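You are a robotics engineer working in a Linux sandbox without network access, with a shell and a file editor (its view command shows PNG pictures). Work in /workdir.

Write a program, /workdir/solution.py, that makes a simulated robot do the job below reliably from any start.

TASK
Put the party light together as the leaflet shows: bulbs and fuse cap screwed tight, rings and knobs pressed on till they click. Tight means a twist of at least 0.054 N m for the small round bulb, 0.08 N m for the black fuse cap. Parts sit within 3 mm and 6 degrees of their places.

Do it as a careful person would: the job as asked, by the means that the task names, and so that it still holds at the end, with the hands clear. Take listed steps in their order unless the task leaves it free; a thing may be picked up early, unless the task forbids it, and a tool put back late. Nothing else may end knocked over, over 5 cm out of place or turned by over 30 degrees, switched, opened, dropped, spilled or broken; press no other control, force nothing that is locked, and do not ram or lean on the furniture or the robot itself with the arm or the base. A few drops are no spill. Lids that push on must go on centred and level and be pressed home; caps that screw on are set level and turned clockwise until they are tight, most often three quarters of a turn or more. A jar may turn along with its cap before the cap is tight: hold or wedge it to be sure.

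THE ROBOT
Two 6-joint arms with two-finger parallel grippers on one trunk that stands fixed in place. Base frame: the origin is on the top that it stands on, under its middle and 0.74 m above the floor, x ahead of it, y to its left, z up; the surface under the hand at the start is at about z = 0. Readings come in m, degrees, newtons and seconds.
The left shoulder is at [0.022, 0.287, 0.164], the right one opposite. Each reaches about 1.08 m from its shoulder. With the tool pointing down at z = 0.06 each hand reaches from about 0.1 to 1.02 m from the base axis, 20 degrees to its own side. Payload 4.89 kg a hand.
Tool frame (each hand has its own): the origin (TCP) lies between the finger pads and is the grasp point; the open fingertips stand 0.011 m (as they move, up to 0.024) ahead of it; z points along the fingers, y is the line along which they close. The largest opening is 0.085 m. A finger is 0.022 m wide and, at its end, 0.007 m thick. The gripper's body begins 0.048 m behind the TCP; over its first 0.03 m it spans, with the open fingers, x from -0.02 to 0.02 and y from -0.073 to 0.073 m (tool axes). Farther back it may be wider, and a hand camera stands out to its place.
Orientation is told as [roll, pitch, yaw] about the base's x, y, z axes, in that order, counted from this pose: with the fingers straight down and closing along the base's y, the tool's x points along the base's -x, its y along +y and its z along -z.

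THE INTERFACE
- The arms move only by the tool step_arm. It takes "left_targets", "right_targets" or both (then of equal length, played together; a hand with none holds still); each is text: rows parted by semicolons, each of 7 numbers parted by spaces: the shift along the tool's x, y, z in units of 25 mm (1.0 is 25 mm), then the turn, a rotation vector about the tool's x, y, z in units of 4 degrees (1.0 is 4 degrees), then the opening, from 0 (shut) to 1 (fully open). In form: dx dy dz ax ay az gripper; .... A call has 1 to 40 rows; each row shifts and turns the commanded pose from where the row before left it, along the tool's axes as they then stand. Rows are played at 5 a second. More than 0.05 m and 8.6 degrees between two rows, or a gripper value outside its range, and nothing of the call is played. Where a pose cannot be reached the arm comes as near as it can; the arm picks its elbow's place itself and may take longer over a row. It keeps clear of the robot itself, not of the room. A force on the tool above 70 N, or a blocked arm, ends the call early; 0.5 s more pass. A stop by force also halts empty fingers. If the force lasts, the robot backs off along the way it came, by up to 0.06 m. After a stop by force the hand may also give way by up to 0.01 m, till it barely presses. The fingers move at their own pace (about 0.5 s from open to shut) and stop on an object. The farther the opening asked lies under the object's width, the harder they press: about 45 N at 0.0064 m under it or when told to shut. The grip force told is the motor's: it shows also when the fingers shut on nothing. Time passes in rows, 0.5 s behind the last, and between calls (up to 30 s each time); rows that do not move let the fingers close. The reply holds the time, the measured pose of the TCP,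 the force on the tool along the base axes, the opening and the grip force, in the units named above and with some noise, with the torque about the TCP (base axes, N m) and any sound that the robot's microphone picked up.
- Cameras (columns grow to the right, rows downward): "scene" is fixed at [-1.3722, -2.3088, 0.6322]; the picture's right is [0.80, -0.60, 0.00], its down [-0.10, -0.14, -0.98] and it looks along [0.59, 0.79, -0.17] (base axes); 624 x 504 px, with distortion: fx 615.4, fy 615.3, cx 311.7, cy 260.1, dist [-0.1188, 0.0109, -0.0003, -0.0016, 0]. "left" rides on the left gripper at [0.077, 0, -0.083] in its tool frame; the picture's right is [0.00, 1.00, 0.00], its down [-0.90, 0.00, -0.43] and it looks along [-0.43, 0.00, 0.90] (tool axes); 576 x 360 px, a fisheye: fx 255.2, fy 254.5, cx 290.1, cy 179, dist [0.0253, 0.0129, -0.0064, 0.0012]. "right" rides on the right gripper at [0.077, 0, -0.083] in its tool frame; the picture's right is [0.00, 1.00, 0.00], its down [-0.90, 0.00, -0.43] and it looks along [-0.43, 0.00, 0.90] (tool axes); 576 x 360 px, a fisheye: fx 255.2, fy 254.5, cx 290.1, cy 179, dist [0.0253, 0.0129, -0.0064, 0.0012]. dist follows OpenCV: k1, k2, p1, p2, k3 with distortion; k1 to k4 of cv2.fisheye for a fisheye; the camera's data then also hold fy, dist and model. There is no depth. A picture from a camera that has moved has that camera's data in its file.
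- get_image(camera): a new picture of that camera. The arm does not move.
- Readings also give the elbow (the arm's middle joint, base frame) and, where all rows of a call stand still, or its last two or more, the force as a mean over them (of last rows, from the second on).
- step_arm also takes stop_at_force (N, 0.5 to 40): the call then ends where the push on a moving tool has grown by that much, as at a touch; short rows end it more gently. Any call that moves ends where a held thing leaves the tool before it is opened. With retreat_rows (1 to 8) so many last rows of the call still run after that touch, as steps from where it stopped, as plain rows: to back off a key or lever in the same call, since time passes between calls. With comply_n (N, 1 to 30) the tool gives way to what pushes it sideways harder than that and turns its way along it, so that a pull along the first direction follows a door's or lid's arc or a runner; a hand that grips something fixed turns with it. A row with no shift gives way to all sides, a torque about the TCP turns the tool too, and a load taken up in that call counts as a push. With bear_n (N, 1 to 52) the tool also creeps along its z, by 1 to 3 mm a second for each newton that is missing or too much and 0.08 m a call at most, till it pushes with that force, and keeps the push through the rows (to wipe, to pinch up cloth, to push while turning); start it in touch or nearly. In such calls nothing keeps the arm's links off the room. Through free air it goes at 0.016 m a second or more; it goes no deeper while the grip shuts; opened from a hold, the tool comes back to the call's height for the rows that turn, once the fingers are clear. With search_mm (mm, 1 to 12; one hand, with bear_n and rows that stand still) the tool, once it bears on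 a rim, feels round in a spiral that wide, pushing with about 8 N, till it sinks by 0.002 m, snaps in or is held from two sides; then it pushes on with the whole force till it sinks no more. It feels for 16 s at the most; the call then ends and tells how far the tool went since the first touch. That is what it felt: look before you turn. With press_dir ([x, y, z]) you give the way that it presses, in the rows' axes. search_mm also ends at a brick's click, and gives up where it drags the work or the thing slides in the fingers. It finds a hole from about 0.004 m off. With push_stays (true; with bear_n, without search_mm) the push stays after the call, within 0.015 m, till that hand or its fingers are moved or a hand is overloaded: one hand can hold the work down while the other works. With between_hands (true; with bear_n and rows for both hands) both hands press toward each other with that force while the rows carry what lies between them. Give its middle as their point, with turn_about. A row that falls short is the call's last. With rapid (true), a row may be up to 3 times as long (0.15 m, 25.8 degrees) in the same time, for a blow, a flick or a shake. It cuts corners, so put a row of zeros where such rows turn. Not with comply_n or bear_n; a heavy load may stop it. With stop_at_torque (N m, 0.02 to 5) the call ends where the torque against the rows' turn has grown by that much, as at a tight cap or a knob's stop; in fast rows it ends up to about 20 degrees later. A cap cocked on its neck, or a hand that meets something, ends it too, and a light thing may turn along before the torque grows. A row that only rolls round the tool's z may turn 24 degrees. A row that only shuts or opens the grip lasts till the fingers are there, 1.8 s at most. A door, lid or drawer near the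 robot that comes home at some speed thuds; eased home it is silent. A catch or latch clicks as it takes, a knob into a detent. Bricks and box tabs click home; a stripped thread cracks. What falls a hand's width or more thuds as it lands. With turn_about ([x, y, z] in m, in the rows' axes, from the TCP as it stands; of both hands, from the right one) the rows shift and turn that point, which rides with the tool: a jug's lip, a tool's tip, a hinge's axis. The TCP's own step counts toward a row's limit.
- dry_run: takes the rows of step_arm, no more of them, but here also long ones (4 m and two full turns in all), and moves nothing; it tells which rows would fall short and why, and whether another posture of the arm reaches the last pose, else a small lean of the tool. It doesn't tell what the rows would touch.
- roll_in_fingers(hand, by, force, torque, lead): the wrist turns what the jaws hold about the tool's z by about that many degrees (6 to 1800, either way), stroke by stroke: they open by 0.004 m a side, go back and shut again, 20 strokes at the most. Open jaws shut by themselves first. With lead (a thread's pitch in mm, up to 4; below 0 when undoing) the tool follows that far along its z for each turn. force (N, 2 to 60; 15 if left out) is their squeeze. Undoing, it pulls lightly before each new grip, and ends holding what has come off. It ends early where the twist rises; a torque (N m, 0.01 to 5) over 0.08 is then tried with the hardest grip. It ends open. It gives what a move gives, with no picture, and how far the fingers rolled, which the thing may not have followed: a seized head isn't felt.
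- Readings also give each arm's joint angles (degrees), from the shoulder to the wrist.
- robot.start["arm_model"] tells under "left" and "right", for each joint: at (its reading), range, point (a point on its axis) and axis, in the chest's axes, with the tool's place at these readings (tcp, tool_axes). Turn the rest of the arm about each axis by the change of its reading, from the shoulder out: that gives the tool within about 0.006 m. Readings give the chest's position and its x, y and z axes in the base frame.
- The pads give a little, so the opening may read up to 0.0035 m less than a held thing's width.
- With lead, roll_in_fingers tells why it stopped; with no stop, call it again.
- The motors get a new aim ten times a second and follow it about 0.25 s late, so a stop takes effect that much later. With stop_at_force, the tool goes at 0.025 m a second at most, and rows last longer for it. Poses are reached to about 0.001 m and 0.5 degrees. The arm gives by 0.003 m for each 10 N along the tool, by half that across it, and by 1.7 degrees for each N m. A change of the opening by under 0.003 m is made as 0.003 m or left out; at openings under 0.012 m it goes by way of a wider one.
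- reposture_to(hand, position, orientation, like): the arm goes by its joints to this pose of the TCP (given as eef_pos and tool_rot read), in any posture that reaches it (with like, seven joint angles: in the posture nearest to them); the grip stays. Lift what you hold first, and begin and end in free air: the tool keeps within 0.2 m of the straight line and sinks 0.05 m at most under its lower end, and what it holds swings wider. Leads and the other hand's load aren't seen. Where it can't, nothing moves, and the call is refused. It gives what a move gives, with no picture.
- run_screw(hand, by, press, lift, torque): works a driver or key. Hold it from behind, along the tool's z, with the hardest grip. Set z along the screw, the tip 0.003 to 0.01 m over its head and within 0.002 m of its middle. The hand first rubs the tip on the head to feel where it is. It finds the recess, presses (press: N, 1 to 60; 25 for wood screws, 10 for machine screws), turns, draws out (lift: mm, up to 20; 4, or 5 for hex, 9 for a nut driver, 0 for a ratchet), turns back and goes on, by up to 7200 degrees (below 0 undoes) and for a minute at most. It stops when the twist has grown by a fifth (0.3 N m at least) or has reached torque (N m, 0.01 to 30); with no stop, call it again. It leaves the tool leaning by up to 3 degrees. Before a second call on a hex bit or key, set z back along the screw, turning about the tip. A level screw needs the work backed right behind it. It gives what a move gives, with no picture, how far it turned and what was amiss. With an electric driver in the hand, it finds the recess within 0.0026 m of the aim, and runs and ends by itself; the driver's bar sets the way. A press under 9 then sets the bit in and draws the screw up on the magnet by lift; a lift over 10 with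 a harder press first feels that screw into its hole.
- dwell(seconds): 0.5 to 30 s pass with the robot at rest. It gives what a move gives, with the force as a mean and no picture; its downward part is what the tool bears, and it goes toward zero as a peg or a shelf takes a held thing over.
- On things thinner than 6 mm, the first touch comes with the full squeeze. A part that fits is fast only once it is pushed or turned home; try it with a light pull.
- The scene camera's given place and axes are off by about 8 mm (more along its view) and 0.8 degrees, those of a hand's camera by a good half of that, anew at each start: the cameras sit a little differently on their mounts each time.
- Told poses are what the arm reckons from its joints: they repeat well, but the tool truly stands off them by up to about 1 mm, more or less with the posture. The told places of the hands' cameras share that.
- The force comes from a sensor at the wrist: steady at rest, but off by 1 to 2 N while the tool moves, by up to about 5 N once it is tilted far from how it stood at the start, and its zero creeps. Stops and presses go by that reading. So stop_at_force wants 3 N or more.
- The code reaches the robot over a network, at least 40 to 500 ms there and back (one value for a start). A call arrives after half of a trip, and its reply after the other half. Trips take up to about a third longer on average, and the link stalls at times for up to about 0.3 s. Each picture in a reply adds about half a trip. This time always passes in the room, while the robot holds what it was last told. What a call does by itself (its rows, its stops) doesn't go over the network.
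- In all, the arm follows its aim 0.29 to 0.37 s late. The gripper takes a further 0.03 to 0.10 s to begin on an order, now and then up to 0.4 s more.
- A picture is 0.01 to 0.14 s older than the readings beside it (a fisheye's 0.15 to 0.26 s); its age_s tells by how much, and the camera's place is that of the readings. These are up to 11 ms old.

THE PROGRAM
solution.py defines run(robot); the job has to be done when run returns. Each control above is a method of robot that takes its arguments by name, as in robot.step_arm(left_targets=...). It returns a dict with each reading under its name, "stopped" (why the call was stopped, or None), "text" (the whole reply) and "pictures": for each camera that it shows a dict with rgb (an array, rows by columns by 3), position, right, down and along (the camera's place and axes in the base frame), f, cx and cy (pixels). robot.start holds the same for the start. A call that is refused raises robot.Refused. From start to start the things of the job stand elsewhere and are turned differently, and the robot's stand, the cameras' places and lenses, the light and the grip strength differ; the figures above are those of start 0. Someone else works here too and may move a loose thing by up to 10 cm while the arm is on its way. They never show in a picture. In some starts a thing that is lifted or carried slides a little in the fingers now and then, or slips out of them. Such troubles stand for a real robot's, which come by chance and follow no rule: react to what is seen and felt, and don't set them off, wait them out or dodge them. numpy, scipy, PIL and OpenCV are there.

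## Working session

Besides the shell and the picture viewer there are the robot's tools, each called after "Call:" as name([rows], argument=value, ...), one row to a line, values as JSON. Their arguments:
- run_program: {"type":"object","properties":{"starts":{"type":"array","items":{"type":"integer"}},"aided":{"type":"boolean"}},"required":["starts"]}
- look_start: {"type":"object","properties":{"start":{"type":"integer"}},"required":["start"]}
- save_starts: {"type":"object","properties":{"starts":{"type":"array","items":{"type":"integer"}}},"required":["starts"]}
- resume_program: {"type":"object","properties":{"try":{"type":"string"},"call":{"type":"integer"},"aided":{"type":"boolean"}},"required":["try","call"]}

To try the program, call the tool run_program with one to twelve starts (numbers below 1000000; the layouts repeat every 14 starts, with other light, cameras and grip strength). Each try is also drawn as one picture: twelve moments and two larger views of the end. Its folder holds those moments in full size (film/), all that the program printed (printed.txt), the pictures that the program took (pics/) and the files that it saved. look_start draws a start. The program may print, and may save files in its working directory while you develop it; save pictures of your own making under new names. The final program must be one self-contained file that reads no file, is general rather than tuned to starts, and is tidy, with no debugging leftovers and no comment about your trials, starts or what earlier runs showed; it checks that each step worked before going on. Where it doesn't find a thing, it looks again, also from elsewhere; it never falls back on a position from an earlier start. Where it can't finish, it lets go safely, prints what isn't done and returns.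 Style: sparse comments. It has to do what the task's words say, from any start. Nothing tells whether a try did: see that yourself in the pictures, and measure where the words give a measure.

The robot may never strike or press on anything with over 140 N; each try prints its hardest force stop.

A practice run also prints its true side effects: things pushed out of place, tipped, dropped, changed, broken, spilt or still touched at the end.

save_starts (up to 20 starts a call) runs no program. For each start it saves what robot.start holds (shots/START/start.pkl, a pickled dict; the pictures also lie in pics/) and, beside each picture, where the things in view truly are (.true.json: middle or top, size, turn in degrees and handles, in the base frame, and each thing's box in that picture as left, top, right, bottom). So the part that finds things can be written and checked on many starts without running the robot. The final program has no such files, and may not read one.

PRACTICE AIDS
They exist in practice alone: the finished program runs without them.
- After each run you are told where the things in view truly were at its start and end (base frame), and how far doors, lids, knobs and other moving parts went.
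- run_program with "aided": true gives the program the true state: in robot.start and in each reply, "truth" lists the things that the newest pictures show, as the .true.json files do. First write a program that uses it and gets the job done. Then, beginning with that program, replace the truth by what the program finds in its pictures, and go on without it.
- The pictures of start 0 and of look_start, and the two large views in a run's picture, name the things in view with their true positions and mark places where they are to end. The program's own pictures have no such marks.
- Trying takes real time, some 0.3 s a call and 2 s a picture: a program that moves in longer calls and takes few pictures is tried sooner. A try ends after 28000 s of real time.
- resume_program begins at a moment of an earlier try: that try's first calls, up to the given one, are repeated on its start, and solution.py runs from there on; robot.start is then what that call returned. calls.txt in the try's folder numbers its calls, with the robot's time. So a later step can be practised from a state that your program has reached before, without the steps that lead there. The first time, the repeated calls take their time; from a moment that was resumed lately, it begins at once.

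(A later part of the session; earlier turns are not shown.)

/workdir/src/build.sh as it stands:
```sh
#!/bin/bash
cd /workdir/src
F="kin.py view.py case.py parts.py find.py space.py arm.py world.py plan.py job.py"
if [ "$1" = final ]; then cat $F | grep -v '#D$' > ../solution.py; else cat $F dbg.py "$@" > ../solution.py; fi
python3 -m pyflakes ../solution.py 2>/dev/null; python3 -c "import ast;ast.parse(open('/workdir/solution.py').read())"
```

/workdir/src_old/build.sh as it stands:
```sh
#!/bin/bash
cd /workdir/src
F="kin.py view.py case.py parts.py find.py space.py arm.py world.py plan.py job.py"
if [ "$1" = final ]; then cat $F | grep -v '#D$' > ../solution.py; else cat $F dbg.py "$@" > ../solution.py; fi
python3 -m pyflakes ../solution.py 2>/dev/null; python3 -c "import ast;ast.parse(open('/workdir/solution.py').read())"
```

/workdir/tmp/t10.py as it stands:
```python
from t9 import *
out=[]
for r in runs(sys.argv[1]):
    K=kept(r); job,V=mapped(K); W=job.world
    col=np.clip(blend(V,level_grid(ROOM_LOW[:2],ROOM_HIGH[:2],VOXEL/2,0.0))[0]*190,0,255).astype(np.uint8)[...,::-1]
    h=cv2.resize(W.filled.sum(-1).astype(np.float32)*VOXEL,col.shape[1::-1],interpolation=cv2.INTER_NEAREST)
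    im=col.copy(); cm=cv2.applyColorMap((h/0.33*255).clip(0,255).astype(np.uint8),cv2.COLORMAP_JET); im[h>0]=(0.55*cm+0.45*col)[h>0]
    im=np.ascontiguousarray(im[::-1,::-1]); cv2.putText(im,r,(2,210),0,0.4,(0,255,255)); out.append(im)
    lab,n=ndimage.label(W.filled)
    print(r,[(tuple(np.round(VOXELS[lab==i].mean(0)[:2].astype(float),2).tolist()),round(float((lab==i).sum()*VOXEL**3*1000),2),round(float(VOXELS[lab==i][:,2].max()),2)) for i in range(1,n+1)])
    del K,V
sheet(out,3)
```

```bash
cd /workdir; grep -A16 -m1 -F "take fuse [0.308" runs/027_start129/notes.txt | tail -8 | cut -c1-200; src/build.sh; python3 - <<'EOF'
import ast,builtins
src=open('/workdir/solution.py').read(); t=ast.parse(src)
names={n.id for n in ast.walk(t) if isinstance(n,ast.Name) and isinstance(n.ctx,ast.Load)}
defs={n.id for n in ast.walk(t) if isinstance(n,ast.Name) and not isinstance(n.ctx,ast.Load)}|{n.name for n in ast.walk(t) if isinstance(n,(ast.FunctionDef,ast.ClassDef))}|{n.arg for n in ast.walk(t) if isinstance(n,ast.arg)}|{(a.asname or a.name).split('.')[0] for n in ast.walk(t) if isinstance(n,(ast.Import,ast.ImportFrom)) for a in n.names}|{n.name for n in ast.walk(t) if isinstance(n,ast.ExceptHandler)}
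print(names-defs-set(dir(builtins)))
EOF
cd tmp; python3 t10.py 027_start1[23][457] | cut -c1-250
```

```text
   [791 step] stops so far: 1, the hardest at 70 N
   grip 0.0065 45.0
   pic 323 _gripped
   TRUE grip [-0.1  0.1  0.1] tilt 90
   [793 step] stops so far: 1, the hardest at 70 N
   [794 step] heard: thud | stops so far: 1, the hardest at 70 N
   LOST 0.0 at [0.2985 0.5684 0.125 ]
   [795 step] stops so far: 1, the hardest at 70 N
set()
027_start127 [((0.63, 0.63), 31.37, 0.32), ((0.6, 0.07), 22.22, 0.32), ((0.6, -0.39), 0.2, 0.07), ((0.64, 0.22), 0.0, 0.1), ((0.66, 0.02), 0.0, 0.08), ((0.74, -0.45), 0.06, 0.04)]
027_start134 [((0.64, 0.15), 59.73, 0.32), ((0.6, -0.53), 0.22, 0.08), ((0.58, -0.54), 0.0, 0.07)]
027_start135 [((0.64, 0.4), 62.08, 0.32), ((0.6, -0.39), 0.2, 0.07), ((0.66, -0.52), 0.02, 0.0)]
```

View /workdir/tmp/m1.png

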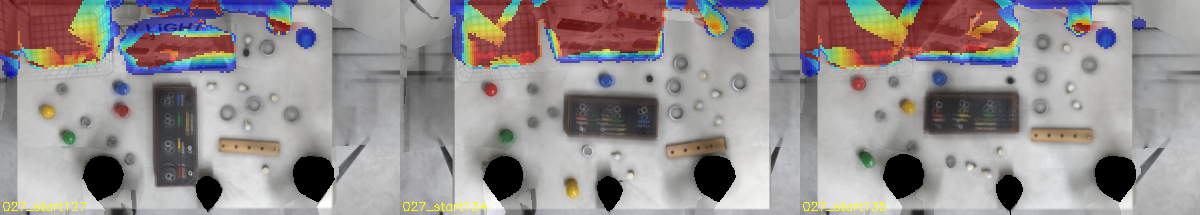

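```bash
cd /workdir && ls && wc -l src/*.py && cat src/build.sh && cat src/job.py
```

```text
pics
runs
shots
solution.py
src
src_old
start0
tmp
  178 src/arm.py
  116 src/case.py
   66 src/dbg.py
  219 src/find.py
  518 src/job.py
  125 src/kin.py
   34 src/lab.py
  160 src/parts.py
  123 src/plan.py
   51 src/space.py
  168 src/view.py
  137 src/world.py
   31 src/x0.py
 1926 total
#!/bin/bash
cd /workdir/src
F="kin.py view.py case.py parts.py find.py space.py arm.py world.py plan.py job.py"
if [ "$1" = final ]; then cat $F | grep -v '#D$' > ../solution.py; else cat $F dbg.py "$@" > ../solution.py; fi
python3 -m pyflakes ../solution.py 2>/dev/null; python3 -c "import ast;ast.parse(open('/workdir/solution.py').read())"


@dataclass(frozen=True)
class Fit:
    """How a kind of part goes into its place; heights are those of its shape's origin above the panel."""

    foot: float  # fingertips above its underside
    entry: float  # where it begins to go on
    rest: float  # where it is let go
    play: float  # how much higher it may come to rest


FITS = {
    "reflector": Fit(0.003, 0.02, 0.006, 0.0032),
    "bulb": Fit(0.0, 0.05, 0.0435, 0.0017),
    "dome": Fit(0.013, 0.048, 0.006, 0.005),
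    "ring": Fit(0.003, 0.05, 0.0013, 0.004),
    "fuse": Fit(0.023, 0.022, 0.0, 0.008),
    "cap": Fit(0.008, 0.023, 0.0174, 0.0025),
    "knob": Fit(0.005, 0.014, 0.0032, 0.004),
}
SQUEEZE, SPARE, RELEASE = 0.005, 0.017, 0.012
HALF_FINGER, STEEPEST, CLEAR_Z = 0.011, 46, 0.125
# Hand poses for the overview: x, y to the hand's own side, yaw of the left hand.
SURVEY = ((0.5, 0.16, 0), (0.5, 0.5, 0), (0.52, 0.46, -150), (0.52, 0.17, -170), (0.32, 0.15, -170), (0.2, 0.16, -175),
          (0.3, 0.15, -90), (0.36, 0.42, -135), (0.3, 0.66, -100), (0.34, 0.6, 0), (0.26, 0.17, 0))
STEPS = ([(kind, spot, colour) for kind in ("reflector", "bulb", "dome", "ring") for colour, spot in LAMPS.items()]
         + [("fuse", HOLDER, None), ("cap", HOLDER, None)] + [("knob", spot, None) for spot in SHAFTS])


def grasp_pose(part, yaw, pitch):
    """The pose in which the jaws take the part; the yaw counts from its axis if it lies."""
    shape, foot = part.shape, FITS[part.kind].foot
    R = tool_axes(yaw + part.lies * azimuth(part.axis), pitch)
    tilt, sin, cos = np.clip(pitch / 25, -1, 1), abs(np.sin(np.radians(pitch))), np.cos(np.radians(pitch))
    if part.kind == "bulb":
        return part.p - R @ [-0.004 * tilt, 0, 0.018], R
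    tips = R[:, 2] * tip_reach(shape.width)
    if part.lies:
        toward_hand = -np.sign(part.axis @ R[:, 2]) if pitch else 1.0
        along = min(foot, 0.01) + HALF_FINGER * cos - 0.5 * shape.top
        depth = min(0.8 * shape.radius, 0.015) - HALF_FINGER * sin
        return part.middle + toward_hand * along * part.axis - depth * UP - tips, R
    aside = 0.006 * abs(tilt)
    if part.is_upset:
        aside = min(aside, max((shape.radius - 0.002) / cos - HALF_FINGER, 0.0))
    return part.middle + (foot + (HALF_FINGER - aside) * sin - 0.5 * shape.top) * UP + np.sign(pitch) * aside * R[:, 0] - tips, R


def grasps(part):
    """The ways to take a part: yaw, pitch and cost. The dear ones only serve to move it to a better spot."""
    if part.lies:
        yaws, pitches = ((0, -15, 15, -30, 30, -45, 45), (40, 33, 25, 12, 0, -15, -25)) if part.kind == "bulb" else \
            ((0,), (58, 52, 47, 30, 15, 0, -15, -30))
        for yaw, back, pitch in product(yaws, (0, 180), pitches):
            slant = lean(part.seen_from(grasp_pose(part, yaw + back, pitch)))
            good = slant < STEEPEST + 2 and abs(yaw) <= 15
            yield yaw + back, pitch, abs(yaw) + (slant - 35 if good else 100 + abs(pitch))
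    elif part.is_upset:
        yield from ((yaw, pitch, 100 * (pitch == 0)) for yaw in YAWS for pitch in (-30, 60, 0))
    else:
        yield from ((yaw, pitch, abs(pitch) + 5 * (pitch < 0)) for yaw in YAWS for pitch in (40, 33, 25, 12, 0, -15, -25))


def lowest_tip(pose, width):
    corners = [[x, y, tip_reach(width)] for x in (-HALF_FINGER, HALF_FINGER) for y in (-width / 2 - 0.007, width / 2 + 0.007)]
    return pose[0][2] + (corners @ pose[1][2]).min()


def lean(held):
    return np.degrees(np.arccos(np.clip(-held.axis[2], -1, 1)))


def setting_pose(held, p, yaw, axis=UP):
    """The pose that puts the held part's origin at p, with its axis as given when yaw is zero."""
    now = TOOL_DOWN @ held.axis
    R = turn(UP, yaw) @ turn(unit(np.cross(now, axis)), np.degrees(np.arccos(np.clip(now @ axis, -1, 1)))) @ TOOL_DOWN
    return p - R @ held.p, R


def ways_to_rest(held):
    """The held part as it can be put on the table at the origin, best way first."""
    ahead = azimuth(TOOL_DOWN @ held.axis)
    ways = [resting(held.kind, (0, 0), tilt, ahead + back, held.colour)
            for tilt in held.shape.tilts for back in ((0, 180) if tilt % 180 else (0,))]
    poses = [setting_pose(held, part.p, 0, part.axis) for part in ways]
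    fine = [part for part, pose in zip(ways, poses) if pose[1][2, 2] < -0.4 and lowest_tip(pose, held.shape.width) > 0]
    as_held = held.carried((np.zeros(3), TOOL_DOWN))
    return fine or [replace(as_held, p=as_held.p - point(as_held.middle, min(ball[2] - ball[3] for ball in as_held.balls())))]


class Job:
    def __init__(self, robot):
        self.rig = Rig(robot)
        self.arms = self.rig.arms
        self.world = World(self.arms)
        self.planner = Planner(self.world, self.arms)
        self.refusals = Counter()  # how often an arm didn't get to a spot
        self.wary = set()  # kinds of which a part may have fallen over

    # Looking

    def survey(self):
        """Looks over the whole table with both hands and maps it."""
        views = {arm: [] for arm in self.arms}
        self.rig.move_both([at_least(arm.aim, 0.32) for arm in self.arms])
        for x, y, yaw in SURVEY:
            self.rig.move_both([(np.array([x, side * y, 0.3]), tool_axes(side * yaw)) for side in (1, -1)])
            for arm in self.arms:
                arm.parked = False
                views[arm].append(arm.look())
        results = {arm: calibrate(views[arm], arm.mount) for arm in self.arms}
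        if not any(results.values()):
            raise Stuck("the case isn't in sight")
        for arm, result in results.items():
            note(f"calibration {arm.hand} {result and np.round(np.hstack(result) * 1000, 1)}")  #D
            if result and self.world.overview is None:
                arm.mount = result[0]
            for view in views[arm]:
                view.remount(arm.mount)
        self.world.case = max(filter(None, results.values()), key=lambda result: result[2])[1]
        self.world.map_table([view for arm in self.arms for view in views[arm]])
        note(" ".join(f"{p.name}({p.p[0]:.2f},{p.p[1]:.2f}){p.score:.2f}" for p in self.world.parts), f"doubts {len(self.world.doubts)} news {np.round(self.world.news, 2).tolist()}")  #D
        return views

    def survey_again(self):
        self.planner.retire()
        for arm in self.arms:
            arm.opening = 0.085
            if not arm.parked:
                raise Stuck(f"the {arm.hand} arm doesn't get clear of the table")
        self.survey()

    def calibrate_closely(self, arm, views):
        """Measures the camera's mount again, now with close views of the panel from several sides."""
        for x, yaw, pitch in ((-0.08, 90, 0), (0.0, 30, 0), (0.08, 90, 20), (0.05, 160, 0), (-0.03, -90, 0)):
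            p = on_case(self.world.case, x, 0.0, 0.1)
            options = [Option(arm, [(p, tool_axes(np.degrees(self.world.case[3]) + yaw + off, pitch))], abs(off)) for off in (0, -30, 30)]
            if self.planner.arrive(options, 0.085):
                views = views + [arm.look()]
        result = calibrate(views, arm.mount)
        note(f"calibration {arm.hand} {len(views)} {result and np.round(np.hstack(result) * 1000, 1)}")  #D
        if result:
            arm.mount, self.world.case = result[:2]

    def looks_at(self, xy):
        """Close views of a place on the table, each from another side."""
        yaws = []
        while True:
            options = []
            for arm, yaw, pitch in product(self.arms, YAWS[::2], (-15, 0, 25)):
                R = tool_axes(yaw, pitch)
                alike = sum(60 * np.cos(np.radians(yaw - other)) for other in yaws)
                options.append(Option(arm, [(point(xy, 0.0) - CLEAR_Z * R[:, 2], R)], alike + pitch / 2 + self.distance(arm, xy), (yaw,)))
            option = self.planner.arrive(options, 0.085)
            if option is None:
                return
            yaws.append(option.tag[0])
            yield option.arm.look()

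    def inspect(self, xy, kind, colour):
        """Looks closely at a place; gives the part of this kind there if it was told apart in all its ways of resting."""
        world, looks = self.world, self.looks_at(xy)
        views = list(islice(looks, 1))
        if views:
            world.update(views, xy - 0.1, xy + 0.1)
        if not views or kind not in self.wary or recognise(kind, colour, xy, views).score < 0.15:
            return None
        part = recognise(kind, colour, xy, views + list(islice(looks, 2)))
        note(f"   recognised {part.name} {np.round(part.middle, 3)} {np.round(part.axis, 2)} {part.score:.2f}")  #D
        rivals = [other.score for other in world.parts if other.overlaps(part) and other.name != part.name]
        if part.score < max(rivals + [LIKELY]) or world.is_taken(part.middle):
            return None
        world.add(part)
        return part

    def locate(self, kind, colour):
        """The surest part of this kind; searches the table if none is known."""
        world = self.world
        for again in (False, True):
            if again:
                self.wary.add(kind)
                self.survey_again()
                world.doubts = world.news + world.doubts
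            while world.doubts and not world.matches(kind, colour, SURE):
                note(f"   search {kind} at {world.doubts[0]}")  #D
                part = self.inspect(world.doubts.pop(0), kind, colour)
                if part is not None and part.score > SURE:
                    return part
            for part in sorted(world.matches(kind, colour), key=lambda part: -part.score):
                if kind in self.wary and not part.in_block:
                    part = self.inspect(part.middle[:2], kind, colour)
                if part is not None:
                    return part
        raise Stuck(f"no {kind} is to be found")

    def look_for(self, kind, colour, near):
        """Finds a part that was lost near this place, by what has changed on the table."""
        self.wary.add(kind)
        self.survey_again()
        for xy in sorted(self.world.news, key=lambda xy: np.linalg.norm(xy - near[:2]))[:5]:
            part = self.inspect(xy, kind, colour)
            if part is not None:
                return part
        return None

    def glance(self, part, view):
        """The part as this picture shows it, or None if it isn't there."""
        world = self.world
        if part.in_block:
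            if not world.sight_block([view]):
                part.score = 0.0
        elif part.is_upset:
            seen = appraise(part, [view])
            world.parts.remove(part)
            world.parts.append(seen if seen.score > LIKELY else replace(part, score=0.0))
        else:
            world.update([view], part.p[:2] - 0.13, part.p[:2] + 0.13)
        same = [other for other in world.matches(part.kind, part.colour) if np.linalg.norm(other.p - part.p) < 0.015]
        note(f"   glance {[(np.round((o.p - part.p)[:2] * 1000, 1), round(o.score, 2)) for o in same]}")  #D
        return same[0] if same else None

    def confirm(self, part, views):
        """The part fitted to two close pictures, or None if the later one doesn't show it."""
        if part.in_block:
            return self.glance(part, views[-1])
        seen = appraise(part, views, 0.003)
        note(f"   confirm {np.round((seen.p - part.p)[:2] * 1000, 1)} {angle_between(seen.R, part.R):.1f} {seen.score:.2f} {seen.fitted(views[1:]).score:.2f}")  #D
        if seen.score < 0.15 or seen.fitted(views[-1:]).score < 0.2:
            part.score *= 0.7
            return None
        self.world.parts[self.world.parts.index(part)] = seen
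        return seen

    # Taking and setting down

    @staticmethod
    def distance(arm, p):
        return 25 * np.linalg.norm(p[:2] - arm.chain.base[:2])

    def setting_options(self, arm, held, spot):
        fit, case = FITS[held.kind], self.world.case
        for yaw in YAWS:
            poses = [setting_pose(held, on_case(case, *spot, z), yaw) for z in (max(fit.entry + 0.04, 0.08), fit.entry + 0.008, fit.rest)]
            facing = heading(yaw) @ unit(on_case(case, 0.5 * spot[0], BAR_Y) - on_case(case, *spot))
            yield Option(arm, poses, 8 * facing * np.sign(spot[1]), (yaw,))

    def handicap(self, arm, held, spot):
        """The cost of leaving it to this arm to set a part in that is held like this."""
        solids = self.world.solids(spot)
        able = any(self.planner.rate([option], held.shape.width + RELEASE, solids) for option in self.setting_options(arm, held, spot))
        return 150 * (not able) + 60 * self.refusals[arm, spot]

    @staticmethod
    def usual_hold(part):
        part = resting(part.kind, (0, 0), 77 if part.kind == "bulb" else 0)
        return part.seen_from(grasp_pose(part, 0, 40 * part.lies))

    def grasp_options(self, part, spot):
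        for arm in self.arms:
            handicaps = {None: self.handicap(arm, self.usual_hold(part), spot)}
            for yaw, pitch, cost in grasps(part):
                pose = grasp_pose(part, yaw, pitch)
                way = pitch if cost < 100 and part.axis[2] > -0.7 else None
                if way not in handicaps:
                    handicaps[way] = self.handicap(arm, part.seen_from(pose), spot)
                cost += min(handicaps[way], handicaps[None] + (50 if part.is_upset else 150)) + self.distance(arm, part.p)
                yield Option(arm, [at_least(pose, CLEAR_Z), self.hover(part, pose), pose], cost, (yaw, pitch))

    @staticmethod
    def hover(part, pose, gap=0.016):
        return lifted(pose, part.height + gap - lowest_tip(pose, part.shape.width))

    def take(self, part, spot):
        """Picks the part up; gives the arm that holds it, or None."""
        world, opening = self.world, part.shape.width + SPARE
        world.make_room(part)
        option = self.planner.arrive(self.grasp_options(part, spot), opening, part)
        if option is None:
            note(f"   no way to {part.name} {part.p}")  #D
            part.score *= 0.6
            return None
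        arm = option.arm
        note(f"take {part.name} {np.round(part.p, 3)} {arm.hand} {option.tag}")  #D
        views = [arm.look()]
        part = self.glance(part, views[0])
        if part is None or self.planner.gaps(arm, grasp_pose(part, *option.tag), opening, world.solids(part))[0] < 0.001:
            return None
        arm.go(self.hover(part, grasp_pose(part, *option.tag)), 0.005, stop_at_force=10)
        part = self.confirm(part, views + [arm.look()])
        self.confirmed(part)  #D
        if part is not None and self.grasp(arm, part, grasp_pose(part, *option.tag)):
            world.parts.remove(part)
            arm.go(lifted(arm.aim, 0.03), 0.008)
        elif part is not None:
            part.score *= 0.7
        arm.go(at_least(arm.aim, CLEAR_Z), 0.02)
        return arm if arm.held else None

    def grasp(self, arm, part, pose):
        opening = arm.opening
        arm.go(self.hover(part, pose, 0.008))
        arm.go(pose, 0.003, stop_at_force=6)
        if not arm.at(pose, 0.002):
            return False
        arm.grip(part.shape.width - SQUEEZE)
        held = part.seen_from(arm.pose)
        held.p[1] = 0.0
        arm.held = held
        note(f"   grip {arm.width} {arm.reads('grip_force')}")  #D
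        if not arm.holds():
            arm.held = None
            arm.grip(opening)
        elif part.kind == "bulb":
            arm.held = on_brass(held.carried(arm.pose), [arm.look()]).seen_from(arm.pose)
        self.gripped(arm)  #D
        return arm.held is not None

    def let_go(self, arm, rise):
        arm.grip(arm.held.shape.width + RELEASE)
        arm.held = None
        arm.rise(rise)

    def lay_down(self, arm, taker):
        """Puts the held part on a free spot of the table, where the taker can take it anew."""
        held, world = arm.held, self.world
        opening, solids = held.shape.width + SPARE, world.solids()
        options = []
        for (spot, room), yaw, (rank, way) in product(world.free_spots(), YAWS[::2], enumerate(ways_to_rest(held))):
            pose = setting_pose(held, spot + turn(UP, yaw) @ way.p, yaw, way.axis)
            laid = held.carried(pose)
            again = grasp_pose(laid, 0, 40 if held.kind == "bulb" else 52) if laid.lies else grasp_pose(laid, yaw, 0)
            awkward = min(self.planner.gaps(taker, again, opening, solids)[:2]) < 0.005
            cost = 60 * rank + 100 * awkward + 20 * np.linalg.norm((spot - arm.aim[0])[:2]) - 400 * min(room, 0.07)
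            options.append(Option(arm, [at_least(pose, CLEAR_Z), pose], cost))
        option = self.planner.arrive(options, opening)
        if option is None:
            raise Stuck(f"there is no room to put the {held.name} down")
        pose = option.poses[-1]
        note(f"   lay down at {np.round(pose[0], 3)} axis {np.round(held.carried(pose).axis, 2)} tool {np.round(pose[1][:, 2], 2)}")  #D
        arm.go(lifted(pose, 0.015), 0.015)
        arm.go(lifted(pose, -0.001), 0.0015, stop_at_force=3)
        world.add(replace(held.carried(pose), score=1.0))
        if held.kind != "bulb":
            self.wary.add(held.kind)
        self.let_go(arm, 0.09)

    def come_to(self, spot, options, opening):
        """Arrives over a spot of the panel by one of options(), making sure that the case is where it was thought to be."""
        world = self.world
        for _ in range(3):
            expected = on_case(world.case, *spot)
            option = self.planner.arrive(options(), opening, spot)
            if option is None:
                return None
            if not self.sight(option.arm):
                option.arm.rise(0.12)
                self.sight(option.arm)
            elif np.linalg.norm(on_case(world.case, *spot) - expected) < 0.006:
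                return option
        raise Stuck("the case isn't where it was")

    def sight(self, arm):
        return self.world.sight_case(arm.look(), arm.held and arm.held.carried(arm.pose))

    def seat(self, arm, spot):
        """Sets the held part into its place on the panel; False if it doesn't get there."""
        held, world, fit = arm.held, self.world, FITS[arm.held.kind]
        if lean(held) > STEEPEST + 5:
            return False
        option = self.come_to(spot, lambda: self.setting_options(arm, held, spot), held.shape.width + RELEASE)
        if option is None:
            self.refusals[arm, spot] += 1
            return False
        note(f"   seat {option.tag}")  #D

        def pose_at(z):
            return setting_pose(held, on_case(world.case, *spot, z), *option.tag)

        def above_rest():
            return held.carried(arm.pose).p[2] - world.case[2] - fit.rest

        arm.go(pose_at(fit.entry + 0.008), 0.012)
        for _ in range(3):
            self.sight(arm)
            self.gripped(arm, "hand")  #D
            arm.go(pose_at(fit.entry + 0.003))
            touched = arm.go(pose_at(fit.rest - 0.004), MM, stop_at_force=3)["stopped"]
            note(f"   down {above_rest() * 1000:.1f} {arm.reads('wrist_force')}")  #D
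            for _ in range(3):
                if above_rest() > fit.play:
                    arm.play([arm.aim], bear_n=3, search_mm=4, press_dir=list(-arm.aim[1][2]))
                    note(f"   felt {above_rest() * 1000:.1f} {arm.reads('wrist_force')}")  #D
            if touched and above_rest() < fit.play:
                world.stacks[spot].append((held.shape.radius, fit.rest + held.shape.top))
                self.let_go(arm, 0.045)
                self.released(arm)  #D
                return True
            arm.go(lifted(arm.aim, max(fit.entry + 0.008 - fit.rest - above_rest(), 0.005)), 0.005)
        arm.rise(0.04)
        return False

    # Making fast

    def come_over(self, spot, z, opening, sweep=0):
        """Brings an empty, upright hand over a spot of the panel; gives the arm and the pose at height z."""
        def options():
            for arm, yaw in product(self.arms, YAWS):
                poses = [(on_case(self.world.case, *spot, z), tool_axes(yaw - off)) for off in range(0, sweep + 1, 40)]
                if np.ptp([arm.chain.chart(*pose)[5] for pose in poses]) < sweep + 1:
                    yield Option(arm, [lifted(poses[0], 0.045), *poses], 10 * arm.parked, (yaw,))

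        option = self.come_to(spot, options, opening)
        if option is None:
            raise Stuck("no hand gets there")
        return option.arm, (on_case(self.world.case, *spot, z), tool_axes(*option.tag))

    def screw(self, spot, z, opening, force, torque, lead):
        arm, pose = self.come_over(spot, z, opening, 160)
        arm.go(lifted(pose, 0.03))
        arm.go(pose, 0.004, stop_at_force=6)
        tight = False
        for _ in range(4):
            reply = self.rig.call("roll_in_fingers", hand=arm.hand, by=1440, force=force, torque=torque, lead=lead)
            arm.settle()
            arm.opening = opening
            tight = "torque asked for" in (reply["stopped"] or "")
            note(f"   rolled {reply.get('fingers rolled')} {reply['stopped']} z {(arm.pose[0][2] - self.world.case[2]) * 1000:.1f}")  #D
            if tight or reply["stopped"]:
                break
            arm.play(arm.arc(arm.aim, (point(pose[0], arm.aim[0][2]), pose[1])))
        arm.grip(opening)
        arm.rise(0.06)
        self.released(arm, "fast")  #D
        return tight

    def press(self, spot, z, opening, pressing, snaps):
        """Presses till a snap is heard; snaps is how many were heard before this part was set on."""
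        arm, pose = self.come_over(spot, z, opening)
        arm.go(lifted(pose, 0.008), 0.005, stop_at_force=6)
        arm.grip(pressing)
        arm.go(lifted(pose, -0.002), 0.002, stop_at_force=4)
        note(f"   touch z {(arm.pose[0][2] - self.world.case[2]) * 1000:.1f}")  #D
        for push in (30, 42, 52):
            arm.play([arm.aim] * 6, bear_n=push)
            note(f"   press {push} {self.rig.snaps > snaps} z {(arm.pose[0][2] - self.world.case[2]) * 1000:.1f}")  #D
            if self.rig.snaps > snaps:
                break
        arm.go(lifted(pose, 0.008), 0.004)
        arm.grip(opening)
        arm.rise(0.05)
        self.released(arm, "fast")  #D
        return self.rig.snaps > snaps

    def make_fast(self, kind, spot, snaps):
        if kind == "bulb":
            return self.screw(spot, 0.055, 0.04, 15, 0.1, 2.5)
        if kind == "cap":
            return self.screw(spot, 0.0495, 0.04, 20, 0.15, 1.6)
        if kind == "ring":
            return self.press(spot, 0.035, 0.062, 0.05, snaps)
        if kind == "knob":
            return self.press(spot, 0.045, 0.0, 0.0, snaps)
        return True

    # The whole

    def fit_part(self, kind, spot, colour):
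        colour, part = colour if kind == "dome" else None, None
        for _ in range(12):
            snaps = self.rig.snaps
            try:
                arm, part = self.take(part or self.locate(kind, colour), spot), None
                if arm is None:
                    continue
                if not self.seat(arm, spot):
                    usual = self.usual_hold(arm.held)
                    self.lay_down(arm, min((arm, arm.other), key=lambda taker: self.handicap(taker, usual, spot)))
                    continue
            except Slipped as slip:
                arm = slip.args[0]
                note(f"   LOST {arm.width} at {arm.pose[0]}")  #D
                self.let_go(arm, max(0.16 - arm.aim[0][2], 0.0))
                part = self.look_for(kind, colour, arm.aim[0])
                continue
            if any(self.make_fast(kind, spot, snaps) for _ in range(2)):
                return
            raise Stuck(f"the {kind} doesn't come fast")
        raise Stuck(f"the {kind} doesn't go in")

    def clear_away(self):
        """Puts down what is still held and takes the arms away from the work."""
        for arm in self.arms:
            try:
                if arm.held is not None:
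                    self.lay_down(arm, arm)
            except Slipped:
                arm.held = None
            except Stuck as trouble:
                print(f"Still in the {arm.hand} hand: {trouble}.")
        if self.world.room is not None:
            self.planner.retire()


def run(robot):
    job, left = Job(robot), list(STEPS)
    try:
        views = job.survey()
        for arm in job.arms:
            job.calibrate_closely(arm, views[arm])
        while left:
            note(f"== {left[0][0]} {left[0][2]} t={job.rig.reading['time']} call {job.rig.count}")  #D
            job.fit_part(*left[0])
            left.pop(0)
    except (Stuck, robot.Refused) as trouble:
        print(f"Stopped: {trouble}. Not done:", ", ".join(f"{colour or ''} {kind}".strip() for kind, _, colour in left))
    job.clear_away()
    finish(job, left)  #D
```

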